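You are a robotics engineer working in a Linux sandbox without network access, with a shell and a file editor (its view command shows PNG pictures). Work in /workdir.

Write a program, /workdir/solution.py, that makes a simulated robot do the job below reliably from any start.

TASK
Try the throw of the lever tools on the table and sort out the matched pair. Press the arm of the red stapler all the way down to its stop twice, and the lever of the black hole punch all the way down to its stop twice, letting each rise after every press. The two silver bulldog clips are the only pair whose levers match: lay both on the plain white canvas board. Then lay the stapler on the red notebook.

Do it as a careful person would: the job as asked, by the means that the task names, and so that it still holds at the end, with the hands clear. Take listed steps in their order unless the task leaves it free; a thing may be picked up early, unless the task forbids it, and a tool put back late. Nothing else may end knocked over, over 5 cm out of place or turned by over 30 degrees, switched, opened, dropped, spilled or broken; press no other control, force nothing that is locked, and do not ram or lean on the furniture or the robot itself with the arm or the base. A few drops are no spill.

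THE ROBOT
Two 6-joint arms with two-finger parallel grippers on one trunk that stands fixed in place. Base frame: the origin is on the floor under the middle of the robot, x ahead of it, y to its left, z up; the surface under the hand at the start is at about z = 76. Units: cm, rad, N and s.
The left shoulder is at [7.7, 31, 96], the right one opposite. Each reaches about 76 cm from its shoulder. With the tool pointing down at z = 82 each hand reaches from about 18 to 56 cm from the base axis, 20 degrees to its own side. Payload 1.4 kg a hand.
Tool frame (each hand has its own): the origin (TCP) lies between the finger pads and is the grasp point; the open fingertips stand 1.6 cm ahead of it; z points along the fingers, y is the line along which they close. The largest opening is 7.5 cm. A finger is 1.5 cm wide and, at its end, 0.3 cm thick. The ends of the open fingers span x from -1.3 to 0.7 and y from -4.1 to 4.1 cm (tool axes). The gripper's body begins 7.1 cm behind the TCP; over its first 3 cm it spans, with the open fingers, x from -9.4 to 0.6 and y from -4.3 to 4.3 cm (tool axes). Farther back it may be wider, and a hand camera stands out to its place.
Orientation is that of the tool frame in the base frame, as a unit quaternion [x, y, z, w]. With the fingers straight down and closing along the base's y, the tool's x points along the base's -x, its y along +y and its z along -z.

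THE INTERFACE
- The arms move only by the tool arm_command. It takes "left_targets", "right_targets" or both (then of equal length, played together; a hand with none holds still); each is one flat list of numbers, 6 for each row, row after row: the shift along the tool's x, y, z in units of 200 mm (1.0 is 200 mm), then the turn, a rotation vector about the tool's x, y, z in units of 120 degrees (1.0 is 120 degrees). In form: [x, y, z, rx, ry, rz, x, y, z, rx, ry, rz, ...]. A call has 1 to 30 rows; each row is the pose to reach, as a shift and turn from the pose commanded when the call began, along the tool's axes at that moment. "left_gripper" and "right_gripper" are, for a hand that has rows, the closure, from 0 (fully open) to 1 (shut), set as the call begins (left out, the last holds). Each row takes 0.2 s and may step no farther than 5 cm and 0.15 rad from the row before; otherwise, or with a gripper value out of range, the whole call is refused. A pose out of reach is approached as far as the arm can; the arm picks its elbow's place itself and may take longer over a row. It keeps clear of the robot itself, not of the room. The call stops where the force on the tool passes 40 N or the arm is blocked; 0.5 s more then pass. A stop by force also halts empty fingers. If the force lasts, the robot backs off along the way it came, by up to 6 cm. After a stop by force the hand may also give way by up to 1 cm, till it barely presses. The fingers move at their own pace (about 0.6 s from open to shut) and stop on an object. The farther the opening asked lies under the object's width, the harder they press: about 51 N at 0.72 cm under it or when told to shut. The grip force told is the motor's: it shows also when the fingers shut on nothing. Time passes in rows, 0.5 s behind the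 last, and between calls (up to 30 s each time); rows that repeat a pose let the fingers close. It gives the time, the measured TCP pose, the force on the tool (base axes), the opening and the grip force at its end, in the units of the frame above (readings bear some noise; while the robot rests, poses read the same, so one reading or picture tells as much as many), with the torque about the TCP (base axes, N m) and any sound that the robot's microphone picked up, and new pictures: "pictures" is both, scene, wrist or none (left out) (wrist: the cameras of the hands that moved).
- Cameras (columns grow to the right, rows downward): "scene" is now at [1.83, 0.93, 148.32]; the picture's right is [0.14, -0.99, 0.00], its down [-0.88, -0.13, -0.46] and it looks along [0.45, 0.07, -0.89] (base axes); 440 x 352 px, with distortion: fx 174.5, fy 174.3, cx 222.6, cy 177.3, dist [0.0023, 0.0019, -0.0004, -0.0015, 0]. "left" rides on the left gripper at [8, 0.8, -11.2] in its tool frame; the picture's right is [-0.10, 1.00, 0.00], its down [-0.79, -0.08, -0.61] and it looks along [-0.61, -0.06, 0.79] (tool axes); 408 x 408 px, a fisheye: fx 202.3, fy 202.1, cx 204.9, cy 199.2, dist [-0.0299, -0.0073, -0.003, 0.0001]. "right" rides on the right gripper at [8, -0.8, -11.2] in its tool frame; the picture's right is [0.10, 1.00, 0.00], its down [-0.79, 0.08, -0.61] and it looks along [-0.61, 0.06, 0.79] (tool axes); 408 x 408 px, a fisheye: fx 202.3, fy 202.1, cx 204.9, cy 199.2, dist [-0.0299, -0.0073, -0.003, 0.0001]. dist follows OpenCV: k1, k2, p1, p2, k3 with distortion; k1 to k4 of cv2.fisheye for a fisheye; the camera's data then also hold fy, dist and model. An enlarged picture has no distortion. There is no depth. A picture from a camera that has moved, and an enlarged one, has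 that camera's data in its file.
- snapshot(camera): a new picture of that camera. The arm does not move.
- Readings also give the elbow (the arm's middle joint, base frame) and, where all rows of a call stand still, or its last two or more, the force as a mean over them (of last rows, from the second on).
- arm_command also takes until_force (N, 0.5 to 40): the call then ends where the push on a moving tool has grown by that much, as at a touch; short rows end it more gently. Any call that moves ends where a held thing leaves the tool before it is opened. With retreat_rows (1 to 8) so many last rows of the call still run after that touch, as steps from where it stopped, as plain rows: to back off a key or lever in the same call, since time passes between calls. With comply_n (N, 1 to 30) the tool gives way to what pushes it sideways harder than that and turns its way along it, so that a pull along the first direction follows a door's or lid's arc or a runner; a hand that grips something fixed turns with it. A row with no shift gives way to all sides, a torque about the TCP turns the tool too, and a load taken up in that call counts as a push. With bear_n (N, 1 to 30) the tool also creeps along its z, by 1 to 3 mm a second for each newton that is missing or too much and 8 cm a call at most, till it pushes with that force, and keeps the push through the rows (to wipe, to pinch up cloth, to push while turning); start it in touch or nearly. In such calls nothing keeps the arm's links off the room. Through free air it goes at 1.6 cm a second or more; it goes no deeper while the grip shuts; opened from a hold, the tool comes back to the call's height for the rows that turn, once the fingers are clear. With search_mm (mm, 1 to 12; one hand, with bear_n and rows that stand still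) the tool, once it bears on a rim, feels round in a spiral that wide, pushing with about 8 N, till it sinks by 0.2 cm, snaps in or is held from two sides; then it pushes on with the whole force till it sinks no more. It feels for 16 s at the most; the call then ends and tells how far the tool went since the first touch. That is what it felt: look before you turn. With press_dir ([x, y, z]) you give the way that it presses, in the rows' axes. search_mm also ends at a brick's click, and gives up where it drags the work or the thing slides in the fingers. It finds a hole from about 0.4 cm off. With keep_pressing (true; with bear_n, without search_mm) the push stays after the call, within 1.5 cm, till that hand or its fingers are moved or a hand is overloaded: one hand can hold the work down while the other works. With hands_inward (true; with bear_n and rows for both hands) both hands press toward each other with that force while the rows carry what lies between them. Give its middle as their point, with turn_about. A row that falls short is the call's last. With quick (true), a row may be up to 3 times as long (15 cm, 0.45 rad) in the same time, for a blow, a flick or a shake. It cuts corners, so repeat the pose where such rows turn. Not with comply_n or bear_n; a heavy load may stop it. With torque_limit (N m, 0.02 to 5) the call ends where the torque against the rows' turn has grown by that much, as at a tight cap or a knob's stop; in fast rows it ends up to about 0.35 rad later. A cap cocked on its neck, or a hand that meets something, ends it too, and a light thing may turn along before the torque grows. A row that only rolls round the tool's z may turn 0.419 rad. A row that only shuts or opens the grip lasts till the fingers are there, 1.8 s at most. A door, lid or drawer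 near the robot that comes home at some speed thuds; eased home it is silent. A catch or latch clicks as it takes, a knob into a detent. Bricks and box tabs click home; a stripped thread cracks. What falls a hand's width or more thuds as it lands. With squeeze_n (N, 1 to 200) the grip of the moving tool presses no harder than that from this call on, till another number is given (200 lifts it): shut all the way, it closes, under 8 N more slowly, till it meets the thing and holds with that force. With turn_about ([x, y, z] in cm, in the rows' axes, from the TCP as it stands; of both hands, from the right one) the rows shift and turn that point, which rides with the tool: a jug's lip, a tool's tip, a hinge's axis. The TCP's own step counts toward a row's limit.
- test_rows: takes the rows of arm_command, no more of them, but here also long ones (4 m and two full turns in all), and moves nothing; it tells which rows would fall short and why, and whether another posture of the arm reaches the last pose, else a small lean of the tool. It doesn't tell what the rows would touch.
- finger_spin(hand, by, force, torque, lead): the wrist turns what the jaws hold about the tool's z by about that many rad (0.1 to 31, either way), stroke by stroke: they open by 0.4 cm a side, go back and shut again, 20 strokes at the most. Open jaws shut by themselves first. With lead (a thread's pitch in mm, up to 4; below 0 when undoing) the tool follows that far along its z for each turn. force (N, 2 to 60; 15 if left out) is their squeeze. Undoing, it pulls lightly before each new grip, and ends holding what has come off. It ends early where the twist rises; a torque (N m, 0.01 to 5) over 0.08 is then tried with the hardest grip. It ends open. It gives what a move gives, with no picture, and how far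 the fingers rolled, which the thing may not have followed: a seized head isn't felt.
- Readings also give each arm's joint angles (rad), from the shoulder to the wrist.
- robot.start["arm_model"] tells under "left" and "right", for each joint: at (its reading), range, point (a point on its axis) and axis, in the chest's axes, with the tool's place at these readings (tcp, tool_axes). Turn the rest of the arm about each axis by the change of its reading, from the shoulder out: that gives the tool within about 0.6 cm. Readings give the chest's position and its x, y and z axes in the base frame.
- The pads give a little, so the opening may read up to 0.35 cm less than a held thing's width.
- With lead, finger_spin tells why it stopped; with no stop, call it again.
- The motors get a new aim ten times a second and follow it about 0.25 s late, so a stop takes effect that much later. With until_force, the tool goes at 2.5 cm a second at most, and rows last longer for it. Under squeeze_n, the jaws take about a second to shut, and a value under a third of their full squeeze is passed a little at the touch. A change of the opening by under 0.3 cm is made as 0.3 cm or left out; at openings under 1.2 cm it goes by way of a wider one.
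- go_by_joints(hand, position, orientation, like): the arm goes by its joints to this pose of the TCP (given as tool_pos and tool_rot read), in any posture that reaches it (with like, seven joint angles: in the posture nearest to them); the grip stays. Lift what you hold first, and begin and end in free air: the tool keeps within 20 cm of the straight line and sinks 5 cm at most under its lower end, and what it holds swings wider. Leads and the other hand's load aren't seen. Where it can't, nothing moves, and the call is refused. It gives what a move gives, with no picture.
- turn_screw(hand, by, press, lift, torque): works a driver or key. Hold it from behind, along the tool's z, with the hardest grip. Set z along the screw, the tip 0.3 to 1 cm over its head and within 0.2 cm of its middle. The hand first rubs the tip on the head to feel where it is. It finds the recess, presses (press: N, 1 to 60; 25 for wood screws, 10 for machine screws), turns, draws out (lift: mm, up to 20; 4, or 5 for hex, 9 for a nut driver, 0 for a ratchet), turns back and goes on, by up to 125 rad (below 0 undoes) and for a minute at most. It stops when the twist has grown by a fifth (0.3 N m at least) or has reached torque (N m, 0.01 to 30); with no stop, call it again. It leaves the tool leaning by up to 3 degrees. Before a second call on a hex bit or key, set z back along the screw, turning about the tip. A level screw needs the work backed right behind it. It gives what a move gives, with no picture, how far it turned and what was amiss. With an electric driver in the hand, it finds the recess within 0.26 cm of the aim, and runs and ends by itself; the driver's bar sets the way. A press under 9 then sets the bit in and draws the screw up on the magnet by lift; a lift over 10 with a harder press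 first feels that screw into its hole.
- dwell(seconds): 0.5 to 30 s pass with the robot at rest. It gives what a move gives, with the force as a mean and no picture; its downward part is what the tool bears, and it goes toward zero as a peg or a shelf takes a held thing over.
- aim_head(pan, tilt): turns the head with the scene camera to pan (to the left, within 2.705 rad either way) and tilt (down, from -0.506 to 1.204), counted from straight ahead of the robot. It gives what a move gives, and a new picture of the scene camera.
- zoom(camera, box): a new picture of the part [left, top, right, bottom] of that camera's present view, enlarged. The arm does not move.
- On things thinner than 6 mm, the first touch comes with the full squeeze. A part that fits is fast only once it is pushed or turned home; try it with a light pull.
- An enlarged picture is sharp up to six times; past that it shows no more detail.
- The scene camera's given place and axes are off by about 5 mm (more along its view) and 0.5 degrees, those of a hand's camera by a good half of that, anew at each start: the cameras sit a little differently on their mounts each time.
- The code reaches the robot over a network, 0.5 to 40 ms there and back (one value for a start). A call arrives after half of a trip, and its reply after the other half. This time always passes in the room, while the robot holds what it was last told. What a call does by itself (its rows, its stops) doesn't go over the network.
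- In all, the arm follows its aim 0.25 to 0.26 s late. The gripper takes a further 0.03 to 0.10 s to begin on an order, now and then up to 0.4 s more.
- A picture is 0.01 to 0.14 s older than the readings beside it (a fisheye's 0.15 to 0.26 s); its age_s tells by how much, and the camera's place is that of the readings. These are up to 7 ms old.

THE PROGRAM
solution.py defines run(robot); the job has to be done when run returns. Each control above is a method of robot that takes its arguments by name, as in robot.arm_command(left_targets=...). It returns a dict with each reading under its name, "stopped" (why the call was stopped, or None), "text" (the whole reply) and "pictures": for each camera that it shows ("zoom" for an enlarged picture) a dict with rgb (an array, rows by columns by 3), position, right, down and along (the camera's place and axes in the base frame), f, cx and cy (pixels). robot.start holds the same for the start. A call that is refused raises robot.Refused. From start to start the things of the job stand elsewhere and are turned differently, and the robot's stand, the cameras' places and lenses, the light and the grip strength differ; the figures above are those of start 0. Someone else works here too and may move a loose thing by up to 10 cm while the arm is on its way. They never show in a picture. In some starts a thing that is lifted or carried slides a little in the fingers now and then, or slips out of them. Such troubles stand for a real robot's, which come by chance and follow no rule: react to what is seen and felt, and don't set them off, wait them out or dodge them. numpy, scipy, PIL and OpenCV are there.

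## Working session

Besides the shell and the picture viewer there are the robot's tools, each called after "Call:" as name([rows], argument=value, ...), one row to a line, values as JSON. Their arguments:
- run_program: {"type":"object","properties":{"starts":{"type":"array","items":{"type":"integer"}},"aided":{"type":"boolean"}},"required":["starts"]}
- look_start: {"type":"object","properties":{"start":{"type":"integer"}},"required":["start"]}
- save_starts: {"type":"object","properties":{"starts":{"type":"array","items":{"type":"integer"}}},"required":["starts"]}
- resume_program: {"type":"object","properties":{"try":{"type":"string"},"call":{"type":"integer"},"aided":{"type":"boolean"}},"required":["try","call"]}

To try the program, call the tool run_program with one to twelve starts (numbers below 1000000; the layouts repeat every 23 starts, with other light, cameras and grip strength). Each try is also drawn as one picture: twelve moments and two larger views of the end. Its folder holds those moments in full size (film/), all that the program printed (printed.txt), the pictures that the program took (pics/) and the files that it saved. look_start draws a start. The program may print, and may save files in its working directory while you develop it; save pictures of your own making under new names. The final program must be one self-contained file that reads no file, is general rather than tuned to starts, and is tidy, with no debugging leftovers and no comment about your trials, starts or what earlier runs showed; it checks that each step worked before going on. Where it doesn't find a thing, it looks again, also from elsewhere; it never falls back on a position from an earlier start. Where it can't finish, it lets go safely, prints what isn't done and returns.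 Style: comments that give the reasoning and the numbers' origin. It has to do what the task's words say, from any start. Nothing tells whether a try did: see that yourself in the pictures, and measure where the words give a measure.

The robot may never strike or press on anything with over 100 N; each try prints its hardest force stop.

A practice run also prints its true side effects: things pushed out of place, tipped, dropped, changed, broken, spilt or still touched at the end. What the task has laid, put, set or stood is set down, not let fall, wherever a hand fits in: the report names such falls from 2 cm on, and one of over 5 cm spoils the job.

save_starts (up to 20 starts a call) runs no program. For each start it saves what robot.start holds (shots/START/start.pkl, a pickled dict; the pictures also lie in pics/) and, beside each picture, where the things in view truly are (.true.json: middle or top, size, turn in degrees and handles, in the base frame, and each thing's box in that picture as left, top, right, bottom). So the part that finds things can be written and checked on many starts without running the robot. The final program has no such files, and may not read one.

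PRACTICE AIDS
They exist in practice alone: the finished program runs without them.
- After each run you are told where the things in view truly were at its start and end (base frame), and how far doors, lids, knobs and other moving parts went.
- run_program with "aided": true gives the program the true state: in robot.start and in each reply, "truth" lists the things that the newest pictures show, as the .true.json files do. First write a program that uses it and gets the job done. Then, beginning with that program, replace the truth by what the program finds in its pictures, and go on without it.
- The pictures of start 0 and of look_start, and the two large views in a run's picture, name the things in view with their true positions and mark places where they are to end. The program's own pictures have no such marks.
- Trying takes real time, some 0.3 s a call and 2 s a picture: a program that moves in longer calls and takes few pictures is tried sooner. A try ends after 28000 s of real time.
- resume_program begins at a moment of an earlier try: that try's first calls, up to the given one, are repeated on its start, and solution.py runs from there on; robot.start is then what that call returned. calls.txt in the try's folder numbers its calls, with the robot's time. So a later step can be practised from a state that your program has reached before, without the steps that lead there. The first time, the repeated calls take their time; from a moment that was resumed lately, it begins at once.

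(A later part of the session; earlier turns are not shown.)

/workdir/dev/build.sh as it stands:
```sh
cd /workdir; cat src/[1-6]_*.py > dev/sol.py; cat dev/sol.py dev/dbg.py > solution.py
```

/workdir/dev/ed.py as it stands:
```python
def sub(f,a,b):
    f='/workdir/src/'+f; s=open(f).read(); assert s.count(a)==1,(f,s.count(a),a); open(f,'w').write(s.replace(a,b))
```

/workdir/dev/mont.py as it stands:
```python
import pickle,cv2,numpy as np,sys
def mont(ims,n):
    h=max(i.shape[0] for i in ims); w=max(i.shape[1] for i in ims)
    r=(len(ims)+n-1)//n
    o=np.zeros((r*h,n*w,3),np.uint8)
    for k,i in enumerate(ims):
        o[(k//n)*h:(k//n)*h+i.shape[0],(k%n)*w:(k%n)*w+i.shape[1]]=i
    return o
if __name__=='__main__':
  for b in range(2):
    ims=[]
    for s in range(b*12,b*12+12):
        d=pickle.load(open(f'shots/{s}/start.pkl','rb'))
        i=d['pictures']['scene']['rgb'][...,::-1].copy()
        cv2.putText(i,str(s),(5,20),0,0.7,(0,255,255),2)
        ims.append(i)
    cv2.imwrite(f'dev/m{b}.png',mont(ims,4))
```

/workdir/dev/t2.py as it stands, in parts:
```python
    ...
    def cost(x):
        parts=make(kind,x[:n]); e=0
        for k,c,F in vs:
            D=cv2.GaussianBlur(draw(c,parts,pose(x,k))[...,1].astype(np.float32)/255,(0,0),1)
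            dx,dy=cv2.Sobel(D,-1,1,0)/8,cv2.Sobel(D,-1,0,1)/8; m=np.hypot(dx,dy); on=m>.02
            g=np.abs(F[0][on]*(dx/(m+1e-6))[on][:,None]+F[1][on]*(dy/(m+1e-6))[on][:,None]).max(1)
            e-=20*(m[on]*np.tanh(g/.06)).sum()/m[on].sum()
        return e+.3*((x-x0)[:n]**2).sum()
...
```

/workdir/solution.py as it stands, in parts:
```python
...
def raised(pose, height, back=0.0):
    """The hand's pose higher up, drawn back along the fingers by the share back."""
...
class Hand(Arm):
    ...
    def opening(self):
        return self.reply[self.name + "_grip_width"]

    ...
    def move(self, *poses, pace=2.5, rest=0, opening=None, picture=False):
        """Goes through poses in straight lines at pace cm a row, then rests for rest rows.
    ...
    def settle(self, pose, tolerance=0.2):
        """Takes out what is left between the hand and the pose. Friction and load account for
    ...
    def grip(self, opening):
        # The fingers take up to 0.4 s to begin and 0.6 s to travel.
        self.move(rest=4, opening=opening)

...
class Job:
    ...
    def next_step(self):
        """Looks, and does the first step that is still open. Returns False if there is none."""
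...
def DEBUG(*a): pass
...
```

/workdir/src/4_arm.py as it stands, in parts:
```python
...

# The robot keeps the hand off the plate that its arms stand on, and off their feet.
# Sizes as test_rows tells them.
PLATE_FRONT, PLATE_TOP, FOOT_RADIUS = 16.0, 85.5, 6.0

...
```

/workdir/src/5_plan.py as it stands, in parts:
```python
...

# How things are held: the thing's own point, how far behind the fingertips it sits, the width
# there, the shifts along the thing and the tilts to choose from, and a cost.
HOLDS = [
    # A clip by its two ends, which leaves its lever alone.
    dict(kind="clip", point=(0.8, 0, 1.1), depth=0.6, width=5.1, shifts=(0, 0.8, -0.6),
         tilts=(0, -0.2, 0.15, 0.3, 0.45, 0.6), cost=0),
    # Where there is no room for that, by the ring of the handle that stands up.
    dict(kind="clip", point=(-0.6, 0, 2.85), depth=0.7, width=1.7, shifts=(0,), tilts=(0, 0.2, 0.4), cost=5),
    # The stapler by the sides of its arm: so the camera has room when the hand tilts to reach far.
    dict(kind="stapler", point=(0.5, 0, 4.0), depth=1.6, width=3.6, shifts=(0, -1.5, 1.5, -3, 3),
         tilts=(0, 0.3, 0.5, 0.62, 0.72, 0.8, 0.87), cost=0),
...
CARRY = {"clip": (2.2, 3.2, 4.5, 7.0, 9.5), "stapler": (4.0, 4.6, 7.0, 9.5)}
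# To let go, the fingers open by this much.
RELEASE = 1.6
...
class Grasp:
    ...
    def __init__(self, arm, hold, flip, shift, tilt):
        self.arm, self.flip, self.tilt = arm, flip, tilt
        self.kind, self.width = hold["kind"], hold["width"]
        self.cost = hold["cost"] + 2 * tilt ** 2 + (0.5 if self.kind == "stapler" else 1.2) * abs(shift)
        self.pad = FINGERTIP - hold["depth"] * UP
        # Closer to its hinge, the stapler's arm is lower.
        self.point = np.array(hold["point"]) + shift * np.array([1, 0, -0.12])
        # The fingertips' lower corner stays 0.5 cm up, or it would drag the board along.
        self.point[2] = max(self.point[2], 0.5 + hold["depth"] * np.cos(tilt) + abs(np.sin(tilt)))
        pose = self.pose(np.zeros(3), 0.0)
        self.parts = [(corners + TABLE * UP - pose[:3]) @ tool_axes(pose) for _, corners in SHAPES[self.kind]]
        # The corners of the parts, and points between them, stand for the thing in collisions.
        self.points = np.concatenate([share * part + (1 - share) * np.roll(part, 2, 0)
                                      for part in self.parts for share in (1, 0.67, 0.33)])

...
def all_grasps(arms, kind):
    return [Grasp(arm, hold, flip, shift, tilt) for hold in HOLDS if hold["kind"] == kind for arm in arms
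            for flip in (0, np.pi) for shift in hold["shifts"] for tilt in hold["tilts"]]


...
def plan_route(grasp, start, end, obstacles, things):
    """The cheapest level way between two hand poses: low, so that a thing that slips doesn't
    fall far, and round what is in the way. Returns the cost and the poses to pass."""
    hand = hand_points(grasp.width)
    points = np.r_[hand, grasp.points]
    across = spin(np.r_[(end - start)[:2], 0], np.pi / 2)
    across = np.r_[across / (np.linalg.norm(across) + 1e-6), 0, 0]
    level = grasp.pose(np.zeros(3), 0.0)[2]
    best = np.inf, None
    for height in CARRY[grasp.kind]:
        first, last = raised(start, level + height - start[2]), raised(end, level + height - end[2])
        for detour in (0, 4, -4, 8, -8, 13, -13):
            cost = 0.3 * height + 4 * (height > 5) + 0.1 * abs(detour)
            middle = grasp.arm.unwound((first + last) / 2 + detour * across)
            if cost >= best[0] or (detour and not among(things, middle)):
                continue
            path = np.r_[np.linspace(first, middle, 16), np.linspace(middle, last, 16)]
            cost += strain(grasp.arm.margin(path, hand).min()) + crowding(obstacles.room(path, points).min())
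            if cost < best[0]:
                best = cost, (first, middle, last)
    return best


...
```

```bash
cd /workdir; cat dev/dbg.py dev/ed.py dev/p.py dev/s.py dev/base.py dev/m.py; ls; ls tries 2>/dev/null | tail -20
```

```text
# ---- development harness
import pickle as _pk, time as _tm, traceback as _tb
_LOG = []
def DEBUG(*a):
    with open('log.txt', 'a') as f: print(len(_LOG), *a, file=f)
def DEBUG_VIEW(V, items):
    im = (np.clip(V.colours * [180, 140, 100], 0, 255) * (.55 + .45 * V.seen[..., None])).astype(np.uint8)[..., ::-1].copy()
    for i, (k, p, b) in enumerate(items):
        cv2.drawContours(im, cv2.findContours(cover(V, k, p, b).astype(np.uint8), 0, 2)[0], -1, (255, 0, 0) if len(items) == 2 and i == 0 else (0, 255, 0), 1)
    if len(items) == 2: _pk.dump((dict(V.cam, rgb=None), V.colours.astype(np.float16), V.seen, items), open('w%03d.pkl' % len(_LOG), 'wb'))
    cv2.imwrite('v%03d.jpg' % len(_LOG), im)
class _Rec:
    def __init__(s, r): s._r = r; s.start = r.start; s.Refused = r.Refused
    def __getattr__(s, n):
        def f(**k):
            o = getattr(s._r, n)(**k); _LOG.append((n, k, o)); return o
        return f
_run = run
def run(robot):
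    np.set_printoptions(suppress=True, linewidth=250)
    try: _run(_Rec(robot))
    finally: _pk.dump((robot.start, _LOG), open('log.pkl', 'wb'))
def sub(f,a,b):
    f='/workdir/src/'+f; s=open(f).read(); assert s.count(a)==1,(f,s.count(a),a); open(f,'w').write(s.replace(a,b))
# offline planner test from the saved truths
import pickle,json,glob,time,sys
L=[]
def DEBUG(*a): L.append(a)
def DEBUG_VIEW(*a): pass
exec(open('/workdir/dev/sol.py').read())
np.set_printoptions(suppress=True,linewidth=200,precision=2)
Arm.reaches=lambda s,*p: True
names={'bulldog clip':'clip','spare journal':'notebook','white canvas board':'board','hole punch':'hole punch','stapler':'stapler'}
def layout(n):
    th={k:[] for k in names.values()}
    for s in (n,n+23):
      for f in glob.glob(f'/workdir/shots/{s}/pics/*.true.json'):
        for t in json.load(open(f))['things']:
            k=names.get(t['name'])
            if k:
                p=np.array([*t['centre'][:2],np.radians(t['yaw']+90*(k=='hole punch'))])
                if len(th[k])<(2 if k=='clip' else 1) and all(np.hypot(*(p-q)[:2])>3.5 for q in th[k]): th[k].append(p)
    return th
blank=View(looking_down((2,0,148)),np.ones((*MAP_SIZE,3),np.float32),np.ones(MAP_SIZE,bool))
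def trial(n,th):
    st=pickle.load(open(f'/workdir/shots/{n}/start.pkl','rb')); arms=[Arm(h,st) for h in('left','right')]
    if any(len(v)<(2 if k=='clip' else 1) for k,v in th.items()): print(n,'missing',{k:len(v) for k,v in th.items()}); 
    o=[];t0=time.time()
    for k in('stapler','hole punch'):
        if not th[k]: continue
        try: a,tu,ti=plan_press(arms,k,th[k][0],Obstacles(blank,th,th[k][0]),[]); o.append(f'{a.name[0]}{ti:.1f}')
        except Setback: o.append('FAIL')
    def tr(k,t,target,other=None):
      for _ in range(3):
        L.clear()
        try: g,op,sp,ro=plan_laying(arms,k,t,target,other,Obstacles(blank,th,t),th,[])
        except Setback: o.append('| FAIL'); return
        th[k]=[sp if p is t else p for p in th[k]]
        o.append(f'| c{"/".join("%.1f"%l[2] for l in L)} {g.arm.name[0]}{"R" if g.width<2 else ""} f{g.flip:.0f} x{g.point[0]} t{g.tilt} o{op:.1f} h{ro[0][2]-g.pose(t,0)[2]:.1f} '+(f'in{inset(footprint(k,sp),target,th[target][0]).min():.1f}' if support(th,sp) else f'RELAY{sp}'))
        t=sp
        if support(th,sp): return
    if th['board']:
        cl=sorted(th['clip'],key=lambda c:np.hypot(*(c-th['board'][0])[:2]))
        for i,c in enumerate(cl): tr('clip',c,'board',*cl[i+1:])
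    if th['stapler'] and th['notebook']: tr('stapler',th['stapler'][0],'notebook')
    print(n,*o,flush=True,end=' '); print(f'{time.time()-t0:.0f}s')
if __name__=='__main__':
    for n in map(int,sys.argv[1:]): trial(n,layout(n))
# compact summary of run logs
import sys,re,glob,ast,numpy as np
for d in [x for a in sys.argv[1:] for x in sorted(glob.glob('/workdir/runs/'+a))]:
    o=[];pend=[]
    for l in open(d+'/log.txt'):
        n,k,*r=l.split(' ',2); r=r[0].strip() if r else ''
        if k=='confirm':
            m=re.match(r'(.*?) (-?[\d.]+) \[(.*)\]',r); v=np.array(m[3].split(),float)
            o.append(f'{m[1][:2]}{m[2]}'+(f'({np.hypot(*v[:2]):.1f})' if np.hypot(*v[:2])>.35 else ''))
        elif k=='register' and 'None' in r: o.append('NOREG')
        elif k=='stroke': s=ast.literal_eval(r); o.append(f'P{s[-1][0]:.0f}N/{s[-1][1]:.1f}'+('t' if th else '')); th=0
        elif k=='plan': w=r.split(); o.append(f'\n   {n}:{w[0][:2]} c{float(w[1]):.1f}{w[2][0]}'+('R' if w[3]=='1.7' else '')+' t'+re.search(r'\] (\S+)',r)[1])
        elif k=='gripped': o.append('w'+r)
        elif k=='SETBACK': o.append(f'[{n}: {r}]')
        elif k=='test_rows' and 'short' in r: o.append('short')
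        elif k=='press': th=0
        elif k=='move':
            m=re.search(r' w \S+ (.*)',r)[1]
            if 'thud' in m: th=1
            if not re.match(r'None (thud)? ?\[\]',m): o.append(f'<{n}:{m[:110]}>')
    print(d.split('/')[-1],*o)
import numpy as np, cv2, pickle, time
from scipy.spatial.transform import Rotation as Rot
DOWN=np.array([[-1.,0,0],[0,1,0],[0,0,-1]])
def Rz(a): return Rot.from_rotvec([0,0,a]).as_matrix()
def Ry(a): return Rot.from_rotvec([0,a,0]).as_matrix()
def ori(yaw,tilt=0.): return Rz(yaw)@Ry(-tilt)@DOWN
def wrap(a): return (a+np.pi)%(2*np.pi)-np.pi
SIDE={'left':1,'right':-1}
def ik(h,p,R):
    W=np.array(p)-4.43*R[:,0]-16.64*R[:,2]-[6,30*SIDE[h],96]
    az=np.arctan2(W[1],W[0]); er=np.array([np.cos(az),np.sin(az),0]); et=np.array([-er[1],er[0],0])
    z=R[:,2]; a4=np.arctan2(z@er,z[2])%(2*np.pi); q5=np.arcsin(z@et)
    r=np.hypot(W[0],W[1])-2-7.38*np.sin(a4); u=W[2]-7.38*np.cos(a4); d=np.hypot(r,u)
    c=(d*d-26.4**2-25.22**2)/(2*26.4*25.22)
    if abs(c)>1: return None
    e=np.arccos(c); q2=np.arctan2(r,u)-np.arctan2(25.22*np.sin(e),26.4+25.22*np.cos(e)); q3=e+0.24
    x0=np.cos(a4)*er-np.sin(a4)*np.array([0,0,1.])
    q6=np.arctan2(R[:,1]@x0,R[:,0]@x0)
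    return np.array([az,q2,q3,a4-q2-q3,q5,q6])
LO=np.array([-2.5,-1.536,0.24,-1.536,-1.536,-2.06]); HI=np.array([2.5,2.06,3.05,1.536,1.536,2.06])
def margin(h,p,R):
    q=ik(h,p,R)
    return -1 if q is None else min((q-LO).min(),(HI-q).min())
def project(c,P):
    d=np.asarray(P,float)-c['position']; x,y,z=d@c['right'],d@c['down'],d@c['along']
    fy=c.get('fy',c['f'])
    if c.get('model')=='fisheye':
        r=np.hypot(x,y)+1e-9; t=np.arctan2(r,z); k=c['dist']
        s=t*(1+t*t*(k[0]+t*t*(k[1]+t*t*(k[2]+t*t*k[3]))))/r
        s=np.where(t>1.2,1e3,s)
        return np.stack([c['cx']+c['f']*x*s,c['cy']+fy*y*s],-1)
    z=np.maximum(z,1e-3); x=x/z; y=y/z
    if 'dist' in c:
        k=c['dist']; r2=x*x+y*y; g=1+r2*(k[0]+r2*(k[1]+r2*k[4]))
        x,y=x*g+2*k[2]*x*y+k[3]*(r2+2*x*x),y*g+k[2]*(r2+2*y*y)+2*k[3]*x*y
    return np.stack([c['cx']+c['f']*x,c['cy']+fy*y],-1)
class Bot:
    def __init__(s,robot):
        s.r=robot; s.last=robot.start; s.log=[]; s.cmd={h:s.pose(h) for h in SIDE}; s.tag=None
    def call(s,name,**k):
        o=getattr(s.r,name)(**k)
        if 'left_tool_pos' in o: s.last=o
        s.log.append((name,s.tag,k,o))
        return o
    def pose(s,h):
        return np.array(s.last[h+'_tool_pos']),Rot.from_quat(s.last[h+'_tool_rot']).as_matrix()
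    def rows(s,h,p,R,step=3.,turn=0.12,hold=0):
        p0,R0=s.cmd[h]
        d=R0.T@(np.array(p)-p0); w=Rot.from_matrix(R0.T@R).as_rotvec()
        n=max(1,int(np.ceil(max(np.linalg.norm(d)/step,np.linalg.norm(w)/turn))))
        rows=[np.r_[d/20,w/np.radians(120)]*min(1,(i+1)/n) for i in range(n+hold)]
        return [float(v) for r in rows for v in r]
    def move(s,h,p,R,grip=None,step=3.,turn=0.12,hold=0,**k):
        k[h+'_targets']=s.rows(h,p,R,step,turn,hold)
        if len(k[h+'_targets'])>180:
            p0,R0=s.cmd[h]; del k[h+'_targets']
            s.move(h,(p0+p)/2,R0@Rot.from_rotvec(Rot.from_matrix(R0.T@R).as_rotvec()/2).as_matrix(),grip,step,turn)
            return s.move(h,p,R,grip,step,turn,hold,**k)
        if grip is not None: k[h+'_gripper']=grip
        o=s.call('arm_command',**k)
        s.cmd[h]=(np.array(p,float),R) if not o['stopped'] else s.pose(h)
        s.show(h,p,R)
        return o
    def show(s,h,p=None,R=None):
        o=s.last; p1,R1=s.pose(h)
        e='' if p is None else f" err {np.round(p1-p,2)} {np.degrees(Rot.from_matrix(R1@R.T).as_rotvec()).round(1)}"
        log(f"t{o['clock']:.1f} {h} {p1}{e} F{o[h+'_ft_force']} w{o[h+'_grip_width']} {o['stopped']} {o.get('heard','')}")
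    def save(s,name='log.pkl'):
        pickle.dump((s.r.start,s.log),open(name,'wb'))
    def survey(s):
        s.tag='park'
        s.move('right',[25,-48,102],ori(-0.5)); s.move('left',[25,48,102],ori(0.5))
        s.tag='scene'
        c=s.call('aim_head',pan=0.0,tilt=1.0)['pictures']['scene']
        for x0,x1 in((14,50),(48,92)):
            for y0,y1 in((-45,1),(-1,45)):
                uv=project(c,[[x,y,76] for x in(x0,x1) for y in(y0,y1)])
                s.tag='tile'
                s.call('zoom',camera='scene',box=[int(v) for v in np.r_[uv.min(0),uv.max(0)+1]])
        return c
def things(o,name): return [t for t in o['truth'] if t['name']==name]
def log(*a):
    with open('log.txt','a') as f: print(*a,file=f)
import sys,cv2,glob
sys.path.insert(0,'/workdir/dev')
from mont import mont
# usage: m.py out ncols scale files...
out,n,sc=sys.argv[1],int(sys.argv[2]),float(sys.argv[3])
ims=[]
for f in sys.argv[4:]:
    i=cv2.imread(f); i=cv2.resize(i,None,fx=sc,fy=sc,interpolation=cv2.INTER_CUBIC if sc>1 else cv2.INTER_AREA)
    cv2.putText(i,f.split('/')[-1][:-4],(3,14),0,0.5,(0,255,255),1); ims.append(i)
cv2.imwrite(out,mont(ims,n))
dev
pics
runs
shots
solution.py
src
start0
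```

```bash
cd /workdir; cat > /tmp/e.py <<'EOF'
import sys; sys.path.insert(0,'/workdir/dev')
from ed import sub
sub('5_plan.py','''# How things are held: the thing's own point, how far behind the fingertips it sits, the width
# there, the shifts along the thing and the tilts to choose from, and a cost.''',
'''# How things are held: the thing's own point, how far behind the fingertips it sits, the width
# there, the hand's turns against the thing, the shifts along it and the tilts to choose from,
# and a cost.''')
sub('5_plan.py','''width=5.1, shifts=(0, 0.8, -0.6),''','''width=5.1, flips=(0, np.pi), shifts=(0, 0.8, -0.6),''')
sub('5_plan.py','''    # Where there is no room for that, by the ring of the handle that stands up.
    dict(kind="clip", point=(-0.6, 0, 2.85), depth=0.7, width=1.7, shifts=(0,), tilts=(0, 0.2, 0.4), cost=5),
''','''    # Where there is no room for that, from lip to barrel, beside the handle that stands up.
    *(dict(kind="clip", point=(0.7, 1.8 * side, 1.1), depth=0.6, width=2.4, flips=(side * np.pi / 2,), shifts=(0,),
           tilts=(0, -0.2, 0.2), cost=5) for side in (1, -1)),
''')
sub('5_plan.py','''width=3.6, shifts=(0, -1.5, 1.5, -3, 3),''','''width=3.6, flips=(0, np.pi), shifts=(0, -1.5, 1.5, -3, 3),''')
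sub('5_plan.py','''for flip in (0, np.pi) for shift''','''for flip in hold["flips"] for shift''')
EOF
python3 /tmp/e.py; sh dev/build.sh
cat >> solution.py <<'EOF'

HOLDS[:] = HOLDS[1:]
def _run(robot):
    job = Job(robot)
    job.presses = {k: 2 for k in job.presses}
    def pick(grasp, pose, opening):
        hand = grasp.arm
        near = raised(pose, 2.2, 0.4)
        hand.move(near, pace=1.0, rest=1)
        hand.settle(near, 0.25)
        hand.move(pose, pace=0.7, rest=1)
        hand.settle(pose, 0.3)
        robot.zoom(camera=hand.name, box=[130, 150, 280, 300])
        hand.grip(0)
        DEBUG("gripped", hand.opening())
        robot.zoom(camera=hand.name, box=[130, 150, 280, 300])
        hand.move(raised(pose, 1.5), pace=1.0, rest=2)
        DEBUG("gripped", hand.opening())
        robot.zoom(camera=hand.name, box=[130, 150, 280, 300])
    job.pick = pick
    for _ in range(2):
        try: job.next_step()
        except Setback as e: DEBUG("SETBACK", e)
EOF
```

```text
(no output)
```

Call:
run_program(starts=[57,26], aided=true)

```text
start 57: the program ran to its end; ended at 91 s after 53 calls; force stops 0; side effects: none; picture: runs/018_start57/film.png
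truly, at the start (base frame, cm): stapler arm middle [37.0, 20.4, 80.2], turned to -0.0 degrees (shut 0.0, open 9.0); hole punch lever middle [36.9, -18.0, 81.8], turned to -0.0 degrees (shut 0.0, open 16.0); bulldog clip middle [21.2, 9.8, 76.8], turned 89.0 degrees; white canvas board middle [39.5, -0.1, 76.2], turned 0.0 degrees; bulldog clip middle [24.0, -16.9, 76.8], turned -2.0 degrees; stapler middle [36.9, 20.3, 77.7], turned 39.0 degrees; spare journal middle [57.3, -6.5, 76.7], turned 19.0 degrees; clip lever middle [25.2, -16.9, 77.3], turned to -31.0 degrees (shut -31.0, open 30.0); hole punch middle [38.0, -18.0, 78.0], turned -90.0 degrees; clip lever middle [21.2, 11.0, 77.3], turned to -31.0 degrees (shut -31.0, open 30.0); ribbon offcut middle [52.3, 27.1, 76.2], its own corners [[50.5, 28.8, 76.2], [52.8, 24.9, 76.2], [54.1, 25.5, 76.2], [51.8, 29.3, 76.2]], 100% lying open; wide flat brush middle [54.7, -24.1, 76.7], turned 0.0 degrees; large pink paint tube middle [63.2, 18.7, 77.4], turned -82.0 degrees; large peach paint tube middle [63.6, 24.0, 77.4], turned -90.0 degrees; tube cap middle [69.3, 15.8, 77.9], turned 100.0 degrees
truly, at the end (base frame, cm): stapler arm middle [37.0, 20.4, 80.2], turned to -0.0 degrees (shut 0.0, open 9.0); hole punch lever middle [36.9, -18.0, 81.8], turned to -0.0 degrees (shut 0.0, open 16.0); bulldog clip middle [39.4, -4.1, 77.2], turned 89.0 degrees; white canvas board middle [39.5, -0.1, 76.2], turned 0.0 degrees; bulldog clip middle [23.6, -16.7, 76.8], turned 1.0 degrees; stapler middle [36.9, 20.3, 77.7], turned 39.0 degrees; spare journal middle [57.3, -6.5, 76.7], turned 19.0 degrees; clip lever middle [24.8, -16.6, 77.3], turned to -31.0 degrees (shut -31.0, open 30.0); hole punch middle [38.0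, -18.0, 78.0], turned -90.0 degrees; clip lever middle [39.4, -2.9, 77.6], turned to -31.0 degrees (shut -31.0, open 30.0); wide flat brush middle [54.7, -24.1, 76.7], turned 0.0 degrees; ribbon offcut middle [52.3, 27.1, 76.2], its own corners [[50.5, 28.8, 76.2], [52.8, 24.9, 76.2], [54.1, 25.5, 76.2], [51.8, 29.3, 76.2]], 100% lying open; large white paint tube middle [52.8, 66.6, 77.3], turned -91.0 degrees; white mixing dish middle [63.5, 47.0, 77.7], turned -90.0 degrees
truly, parts that move: stapler arm turns from 0 (shut) to 9 (open) degrees: -0 at the start, -0 to -0 on the way, -0 at the end; hole punch lever turns from 0 (shut) to 16 (open) degrees: -0 at the start, -0 to -0 on the way, -0 at the end; clip lever turns from -31 (shut) to 30 (open) degrees: -31 at the start, -31 to -31 on the way, -31 at the end; clip lever turns from -31 (shut) to 30 (open) degrees: -31 at the start, -31 to -31 on the way, -31 at the end; clip lever turns from -31 (shut) to 30 (open) degrees: -31 at the start, -31 to -31 on the way, -31 at the end; clip lever turns from -31 (shut) to 30 (open) degrees: -31 at the start, -31 to -31 on the way, -31 at the end; clip lever turns from -31 (shut) to 30 (open) degrees: -31 at the start, -31 to -31 on the way, -31 at the end; clip lever turns from -31 (shut) to 30 (open) degrees: -31 at the start, -31 to -31 on the way, -31 at the end

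start 26: the program ran to its end; ended at 100 s after 63 calls; force stops 0; side effects: none; picture: runs/018_start26/film.png
truly, at the start (base frame, cm): stapler arm middle [40.7, 23.8, 80.1], turned to -0.0 degrees (shut 0.0, open 9.0); hole punch lever middle [41.9, -23.0, 81.8], turned to -0.0 degrees (shut 0.0, open 16.0); bulldog clip middle [26.9, -3.7, 76.8], turned 151.0 degrees; white canvas board middle [37.4, -4.9, 76.1], turned 94.0 degrees; bulldog clip middle [31.4, -17.3, 76.8], turned -34.0 degrees; stapler middle [40.6, 23.7, 77.6], turned 67.0 degrees; spare journal middle [60.1, -5.6, 76.7], turned -4.0 degrees; clip lever middle [32.4, -18.0, 77.3], turned to -31.0 degrees (shut -31.0, open 30.0); clip lever middle [25.9, -3.1, 77.3], turned to -31.0 degrees (shut -31.0, open 30.0); hole punch middle [43.0, -23.0, 78.0], turned -90.0 degrees; wide flat brush middle [59.7, -29.1, 76.7], turned 0.0 degrees; large white paint tube middle [57.8, 61.6, 77.3], turned -91.0 degrees; ribbon offcut middle [57.3, 22.1, 76.2], its own corners [[55.5, 23.8, 76.2], [57.8, 19.9, 76.2], [59.1, 20.5, 76.2], [56.8, 24.3, 76.2]], 100% lying open
truly, at the end (base frame, cm): stapler arm middle [40.7, 23.8, 80.1], turned to -0.0 degrees (shut 0.0, open 9.0); hole punch lever middle [41.9, -23.0, 81.8], turned to -0.0 degrees (shut 0.0, open 16.0); bulldog clip middle [34.5, -5.1, 77.1], turned -176.0 degrees; white canvas board middle [37.4, -4.9, 76.1], turned 94.0 degrees; bulldog clip middle [40.3, -4.7, 77.1], turned 20.0 degrees; stapler middle [40.6, 23.7, 77.6], turned 67.0 degrees; spare journal middle [60.1, -5.6, 76.7], turned -4.0 degrees; clip lever middle [41.4, -4.3, 77.6], turned to -31.0 degrees (shut -31.0, open 30.0); clip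 lever middle [33.3, -5.2, 77.6], turned to -31.0 degrees (shut -31.0, open 30.0); hole punch middle [43.0, -23.0, 78.0], turned -90.0 degrees; ribbon offcut middle [57.3, 22.1, 76.2], its own corners [[55.5, 23.8, 76.2], [57.8, 19.9, 76.2], [59.1, 20.5, 76.2], [56.8, 24.3, 76.2]], 100% lying open; wide flat brush middle [59.7, -29.1, 76.7], turned 0.0 degrees; large pink paint tube middle [68.2, 13.7, 77.4], turned -82.0 degrees; tube cap middle [74.3, 10.8, 77.9], turned 100.0 degrees; large peach paint tube middle [68.6, 19.0, 77.4], turned -90.0 degrees; plastic scraper card middle [81.8, -0.8, 76.1], turned -83.0 degrees
truly, parts that move: stapler arm turns from 0 (shut) to 9 (open) degrees: -0 at the start, -0 to -0 on the way, -0 at the end; hole punch lever turns from 0 (shut) to 16 (open) degrees: -0 at the start, -0 to -0 on the way, -0 at the end; clip lever turns from -31 (shut) to 30 (open) degrees: -31 at the start, -31 to -31 on the way, -31 at the end; clip lever turns from -31 (shut) to 30 (open) degrees: -31 at the start, -31 to -31 on the way, -31 at the end; clip lever turns from -31 (shut) to 30 (open) degrees: -31 at the start, -31 to -31 on the way, -31 at the end; clip lever turns from -31 (shut) to 30 (open) degrees: -31 at the start, -31 to -31 on the way, -31 at the end; clip lever turns from -31 (shut) to 30 (open) degrees: -31 at the start, -31 to -31 on the way, -31 at the end; clip lever turns from -31 (shut) to 30 (open) degrees: -31 at the start, -31 to -31 on the way, -31 at the end
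```

```bash
cd /workdir; python3 dev/s.py '018_*' | cut -c1-600; ls runs/018_start57/pics runs/018_start26/pics | tr '\n' ' '; grep -E "plan|gripped" runs/018_*/log.txt | cut -c1-260
```

```text
018_start26 
   13:cl c5.7r t0 cl0.76 w1.79 w1.79 bo0.95 
   41:cl c9.0r t0 cl0.77 w1.76 w1.54 bo0.89
018_start57 
   13:cl c5.7r t0 cl0.68 w1.79 w1.52 bo0.82 
   42:cl c7.3r t0.2 cl0.76 w1.83 w1.76 <52:stopped in row 5 (right hand): the held thing left the tool; the commanded pose is now the measured one  []> [53: the right arm stopped: stopped in row 5 (right hand): the held thing left the tool; the commanded pose is now the measured one]
runs/018_start26/pics: 000_left.json 000_left.png 000_right.json 000_right.png 000_scene.json 000_scene.png 003_scene.json 003_scene.png 004_zoom.json 004_zoom.png 005_zoom.json 005_zoom.png 006_zoom.json 006_zoom.png 007_zoom.json 007_zoom.png 008_left.json 008_left.png 011_right.json 011_right.png 018_right.json 018_right.png 023_zoom.json 023_zoom.png 026_zoom.json 026_zoom.png 028_zoom.json 028_zoom.png 030_right.json 030_right.png 043_scene.json 043_scene.png 044_zoom.json 044_zoom.png 045_zoom.json 045_zoom.png 046_zoom.json 046_zoom.png 047_zoom.json 047_zoom.png 052_right.json 052_right.png 056_zoom.json 056_zoom.png 058_zoom.json 058_zoom.png 060_zoom.json 060_zoom.png 062_right.json 062_right.png  runs/018_start57/pics: 000_left.json 000_left.png 000_right.json 000_right.png 000_scene.json 000_scene.png 004_scene.json 004_scene.png 005_zoom.json 005_zoom.png 006_zoom.json 006_zoom.png 007_zoom.json 007_zoom.png 008_zoom.json 008_zoom.png 009_left.json 009_left.png 012_right.json 012_right.png 019_right.json 019_right.png 026_zoom.json 026_zoom.png 028_zoom.json 028_zoom.png 030_zoom.json 030_zoom.png 032_right.json 032_right.png 045_scene.json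 045_scene.png 046_zoom.json 046_zoom.png 047_zoom.json 047_zoom.png 048_zoom.json 048_zoom.png 049_zoom.json 049_zoom.png 054_right.json 054_right.png 058_zoom.json 058_zoom.png 060_zoom.json 060_zoom.png 062_zoom.json 062_zoom.png runs/018_start26/log.txt:13 plan clip 5.744365426666517 right 2.4 -1.5707963267948966 [ 0.7 -1.8  1.1] 0 4.8 [33.69 -4.21  3.22] [[26.7, -1.2, 80.3, 1.1, 0.0], [29.8, -2.0, 80.3, 1.4, 0.0], [32.9, -2.8, 80.3, 1.6, 0.0]]
runs/018_start26/log.txt:20 gripped 1.79
runs/018_start26/log.txt:22 gripped 1.79
runs/018_start26/log.txt:41 plan clip 9.02936737534478 right 2.4 1.5707963267948966 [0.7 1.8 1.1] 0 4.0 [40.07 -3.71  6.62] [[32.5, -15.4, 82.6, 1.0, 0.0], [36.4, -8.7, 82.6, 1.5, 0.0], [40.2, -2.1, 82.6, 1.9, 0.0]]
runs/018_start26/log.txt:47 gripped 1.76
runs/018_start26/log.txt:49 gripped 1.54
runs/018_start57/log.txt:13 plan clip 5.706595858276232 right 2.4 -1.5707963267948966 [ 0.7 -1.8  1.1] 0 4.8 [39.04 -3.65  7.86] [[22.2, 10.2, 80.3, 0.0, 0.0], [31.4, 3.6, 80.3, 0.0, 0.0], [40.5, -3.0, 80.3, 0.0, 0.0]]
runs/018_start57/log.txt:21 gripped 1.79
runs/018_start57/log.txt:23 gripped 1.52
runs/018_start57/log.txt:42 plan clip 7.25669185735727 right 2.4 1.5707963267948966 [0.7        1.8        1.28670928] 0.2 4.8 [38.03  2.74  5.5 ] [[24.3, -15.8, 82.7, 1.5, 0.2], [31.8, -6.3, 82.7, 1.2, 0.2], [39.4, 3.2, 82.7, 0.8, 0.2]]
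runs/018_start57/log.txt:48 gripped 1.83
runs/018_start57/log.txt:50 gripped 1.76
```

```bash
cd /workdir; python3 dev/m.py pics/x.jpg 6 0.55 runs/018_start57/pics/0{26,28,30,58,60,62}_zoom.png runs/018_start26/pics/0{23,26,28,56,58,60}_zoom.png; sed -n '/^42 plan/,$p' runs/018_start57/log.txt | cut -c1-220
```

```text
42 plan clip 7.25669185735727 right 2.4 1.5707963267948966 [0.7        1.8        1.28670928] 0.2 4.8 [38.03  2.74  5.5 ] [[24.3, -15.8, 82.7, 1.5, 0.2], [31.8, -6.3, 82.7, 1.2, 0.2], [39.4, 3.2, 82.7, 0.8, 0.2]]
43 move right 79.8 [ 24.22 -16.66  88.5    1.53   0.2 ] err [-0.43 -0.1   0.15] F [-2.9, -2.2, -1.4] w 4.8 None  []
44 move right 81.5 [ 24.24 -16.19  82.71   1.53   0.2 ] err [-0.23 -0.01  0.16] F [0.1, 0.1, 0.9] w 4.8 None  []
44 register right [ 0.1   0.02  0.11 -0.3   0.35 -0.09]
44 confirm clip 0.76 [0.  0.1 0. ]
45 move right 83.8 [ 24.25 -15.9   80.41   1.53   0.2 ] err [0.07 0.06 0.15] F [0.3, -1.1, 2.1] w 4.8 None  []
46 move right 85.4 [ 24.25 -15.72  78.21   1.53   0.2 ] err [-0.02  0.12 -0.09] F [0.8, 0.8, 0.9] w 4.8 None  []
48 move right 86.9 [ 24.25 -15.72  78.21   1.53   0.2 ] err [0.18 0.24 0.32] F [-2.5, -2.1, 7.8] w 1.83 None  []
48 gripped 1.83
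50 move right 88.2 [ 24.25 -15.72  79.71   1.53   0.2 ] err [ 0.15  0.1  -0.17] F [0.8, 0.6, -2.8] w 1.76 None  []
50 gripped 1.76
52 move right 90.1 [ 24.25 -15.72  82.71   1.53   0.2 ] err [0.12 0.09 0.05] F [0.4, 0.1, -0.3] w 0.0 stopped in row 5 (right hand): the held thing left the tool; the commanded pose is now the measured one  []
53 move right 91.4 [ 24.37 -15.63  82.76   1.53   0.2 ] err [-0.07 -0.13 -0.1 ] F [-1.8, -2.5, 0.0] w 1.6 None  []
53 SETBACK the right arm stopped: stopped in row 5 (right hand): the held thing left the tool; the commanded pose is now the measured one
```

View /workdir/pics/x.jpg

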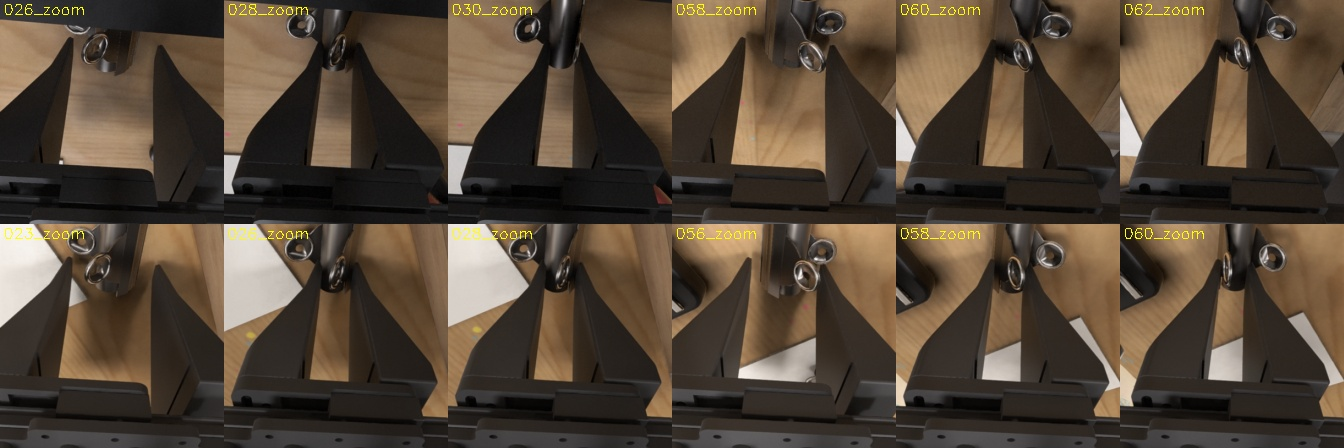

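```bash
cd /workdir; cat > /tmp/e.py <<'EOF'
import sys,re; sys.path.insert(0,'/workdir/dev')
from ed import sub
s=open('/workdir/src/5_plan.py').read()
a=s.index('# How things are held'); b=s.index('# To let go, the fingers')
s=s[:a]+'''# How things are held. point: on the thing; depth: how far behind the fingertips that sits;
# width: of the thing there; flips: the hand's turns against the thing; shifts: along the thing.
# heights: to carry it at. The lowest clears the board or notebook even if the thing slides down
# in the fingers; one that slips out shouldn't fall more than 5 cm.
HOLDS = [
    # A clip by its two ends, which leaves its lever alone.
    dict(kind="clip", point=(0.8, 0, 1.1), depth=0.6, width=5.1, flips=(0, np.pi), shifts=(0, 0.8, -0.6),
         tilts=(0, -0.2, 0.15, 0.3, 0.45, 0.6), heights=(2.2, 3.2, 4.5, 7.0, 9.5), cost=0),
    # Where there is no room for that, from lip to barrel beside the handles. The sloping jaw
    # makes this grip less sure, so it is taken deep and the clip is hardly lifted.
    *(dict(kind="clip", point=(0.75, 1.8 * side, 0.9), depth=0.6, width=2.2, flips=(side * np.pi / 2,),
           shifts=(0,), tilts=(0,), heights=(1.8,), cost=7) for side in (1, -1)),
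    # The stapler by the sides of its arm: so the camera has room when the hand tilts to reach far.
    dict(kind="stapler", point=(0.5, 0, 4.0), depth=1.6, width=3.6, flips=(0, np.pi), shifts=(0, -1.5, 1.5, -3, 3),
         tilts=(0, 0.3, 0.5, 0.62, 0.72, 0.8, 0.87), heights=(4.0, 4.6, 7.0, 9.5), cost=0),
]
'''+s[b:]
open('/workdir/src/5_plan.py','w').write(s)
sub('5_plan.py','self.kind, self.width = hold["kind"], hold["width"]','self.kind, self.width, self.heights = hold["kind"], hold["width"], hold["heights"]')
sub('5_plan.py','for height in CARRY[grasp.kind]:','for height in grasp.heights:')
sub('5_plan.py','''        # The fingertips' lower corner stays 0.5 cm up, or it would drag the board along.
        self.point[2] = max(self.point[2], 0.5 + hold["depth"] * np.cos(tilt) + abs(np.sin(tilt)))
''','''        if self.kind == "clip":
            # Tilted, the fingertips' lower corner is to come no lower, or it would drag the board.
            self.point[2] = hold["point"][2] + hold["depth"] * (np.cos(tilt) - 1) + abs(np.sin(tilt))
''')
sub('4_arm.py','''# The robot keeps the hand off the plate that its arms stand on, and off their feet.
# Sizes as test_rows tells them.
PLATE_FRONT, PLATE_TOP, FOOT_RADIUS = 16.0, 85.5, 6.0''','''# The robot keeps the hand off the plate that its arms stand on, and off their feet.
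# Sizes as test_rows tells them, with 0.4 cm added for the corrections made on the way.
PLATE_FRONT, PLATE_TOP, FOOT_RADIUS = 16.4, 85.9, 6.4''')
EOF
python3 /tmp/e.py; sh dev/build.sh; sed -i 's/"R" if g.width<2 else/"R" if g.width<3 else/' dev/p.py; sed -i "s/w\[3\]=='1.7'/w[3]=='2.2'/" dev/s.py; export OMP_NUM_THREADS=1; nproc; seq 0 22 | xargs -P $(nproc) -n 1 python3 dev/p.py | sort -n | cut -c1-260
```

```text
1
0 l0.0 r0.0 | c0.7 l f0 x0.8 t0 o7.5 h2.2 in1.4 | c0.9 r f0 x0.8 t0.15 o7.5 h2.2 in2.0 | c3.1 l f3 x0.5 t0.87 o7.5 h4.0 in2.4 3s
1 l0.0 r0.0 | c4.7 r f3 x1.6 t0.15 o7.5 h2.2 in1.4 | c6.9 l f0 x0.8 t0.6 o6.7 h2.2 in2.0 | c2.0 r f3 x0.5 t0.5 o7.5 h4.0 in2.4 3s
2 l0.0 r0.0 | c0.9 r f3 x0.8 t0.3 o7.5 h2.2 in2.0 | c1.3 l f0 x0.8 t0.3 o7.5 h2.2 in2.2 | c4.5 r f3 x0.5 t0.87 o7.5 h4.6 in1.7 3s
3 l0.0 r0.0 | c0.7 r f3 x0.8 t0 o7.5 h2.2 in2.0 | c1.8 r f0 x0.8 t0.3 o7.5 h3.2 in2.2 | c2.5 r f0 x0.5 t0.72 o7.5 h4.0 in2.4 3s
4 l0.0 r0.0 | c0.9 l f0 x0.8 t0.3 o7.5 h2.2 in2.0 | c1.5 r f3 x0.8 t0.3 o7.5 h2.2 in2.2 | c4.9 r f0 x0.5 t0.72 o7.5 h4.0 in0.5 3s
5 l0.0 r0.5 | c1.0 r f0 x0.8 t0.3 o7.5 h2.2 in2.0 | c1.3 r f0 x0.8 t0.15 o7.5 h2.2 in2.2 | c5.0 l f3 x0.5 t0 o7.5 h4.0 RELAY[43.5  12.5   3.14] | c5.6 r f3 x3.5 t0.87 o7.5 h4.0 in1.7 6s
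6 l0.0 r0.0 | c0.8 l f0 x0.8 t0.15 o7.5 h2.2 in1.4 | c1.1 r f0 x0.8 t0.15 o7.5 h2.2 in2.0 | c4.6 l f3 x0.5 t0.72 o7.5 h4.0 in1.7 3s
7 l0.0 r0.0 | c0.7 l f3 x0.8 t0 o7.5 h2.2 in2.0 | c1.1 l f3 x0.8 t0.15 o7.5 h2.2 in2.4 | c2.4 l f3 x0.5 t0.72 o7.5 h4.0 in2.4 3s
8 l0.0 r0.0 | c0.8 l f3 x0.8 t0 o7.5 h2.2 in1.4 | c0.9 r f3 x0.8 t0 o7.5 h2.2 in2.0 | c2.4 l f0 x0.5 t0.72 o7.5 h4.0 in2.6 3s
9 l0.0 r0.0 | c0.8 l f3 x0.8 t0 o7.5 h2.2 in2.0 | c1.1 r f0 x0.8 t0.3 o7.5 h2.2 in2.4 | c6.8 l f0 x-2.5 t0.87 o7.5 h4.0 in0.5 3s
10 l0.0 r0.0 | c0.7 l f3 x0.8 t0 o7.5 h2.2 in2.0 | c1.3 r f3 x0.8 t0.15 o7.5 h2.2 in2.2 | c2.3 r f3 x0.5 t0.62 o7.5 h4.0 in2.4 3s
11 l0.0 r0.0 | c7.9 lR f-2 x0.75 t0 o4.6 h1.8 in2.0 | c1.7 r f0 x0.8 t0.15 o7.5 h3.2 in2.5 | c2.9 l f0 x0.5 t0.72 o7.5 h4.6 in2.4 3s
12 l0.0 r0.0 | c0.8 l f3 x0.8 t0 o7.5 h2.2 in2.0 | c3.9 l f3 x0.8 t0.3 o7.5 h3.2 in1.6 | c3.4 l f0 x0.5 t0.87 o7.5 h4.0 in1.7 4s
13 l0.0 r0.0 | c1.1 r f3 x0.8 t0.15 o7.5 h2.2 in2.0 | c1.6 l f0 x0.8 t0.3 o7.5 h3.2 in2.2 | c2.8 r f0 x0.5 t0.72 o7.5 h4.0 in2.2 3s
14 l0.0 r0.0 | c1.3 r f0 x0.8 t0.15 o7.5 h2.2 in2.0 | c1.0 r f3 x0.8 t0 o7.5 h2.2 in2.0 | c7.1 l f0 x-2.5 t0.87 o7.5 h4.0 in0.7 3s
15 l0.0 r0.0 | c1.0 l f3 x0.8 t0.3 o7.5 h2.2 in2.0 | c4.2 r f3 x0.20000000000000007 t-0.2 o6.7 h4.5 in2.2 | c2.8 r f0 x0.5 t0.8 o7.5 h4.0 in2.6 3s
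16 l0.0 r0.0 | c0.7 r f3 x0.8 t0 o7.5 h2.2 in2.0 | c1.6 r f0 x0.8 t0.15 o7.5 h3.2 in2.2 | c6.0 l f0 x-1.0 t0.87 o7.5 h4.0 in0.5 3s
17 l0.0 r0.0 | c0.7 r f3 x0.8 t0 o7.5 h2.2 in2.0 | c1.0 l f3 x0.8 t0.15 o7.5 h2.2 in2.2 | c2.6 l f0 x0.5 t0.72 o7.5 h4.0 in2.4 3s
18 l0.0 r0.0 | c3.1 l f0 x0.8 t0.6 o6.7 h2.2 in2.0 | c1.0 l f3 x0.8 t0.15 o7.5 h2.2 in2.2 | c14.0/6.8 l f3 x0.5 t0 o7.5 h4.0 RELAY[48.5  17.5   1.57] | c6.9 l f3 x3.5 t0.87 o7.5 h4.0 in0.5 7s
19 l0.0 r0.0 | c0.8 r f3 x0.8 t0 o7.5 h2.2 in2.0 | c2.1 l f3 x0.8 t0.15 o7.5 h2.2 in2.2 | c3.4 r f0 x0.5 t0.87 o7.5 h4.6 in2.4 3s
20 l0.0 r0.0 | c0.8 r f0 x0.8 t0 o7.5 h2.2 in2.0 | c4.8 l f0 x0.8 t0 o7.5 h4.5 in0.7 | c4.7 l f0 x0.5 t0.8 o7.5 h4.0 in1.1 3s
21 l0.0 r0.0 | c1.0 l f0 x0.8 t0 o7.5 h2.2 in2.0 | c2.3 l f3 x0.8 t0.45 o7.5 h2.2 in1.4 | c2.7 l f0 x0.5 t0.8 o7.5 h4.0 in2.4 3s
22 l0.0 r0.0 | c0.7 r f3 x0.8 t0 o7.5 h2.2 in2.0 | c4.4 r f3 x1.6 t0.15 o6.7 h2.2 in2.4 | c2.3 l f3 x0.5 t0.5 o7.5 h4.0 in2.3 3s
```

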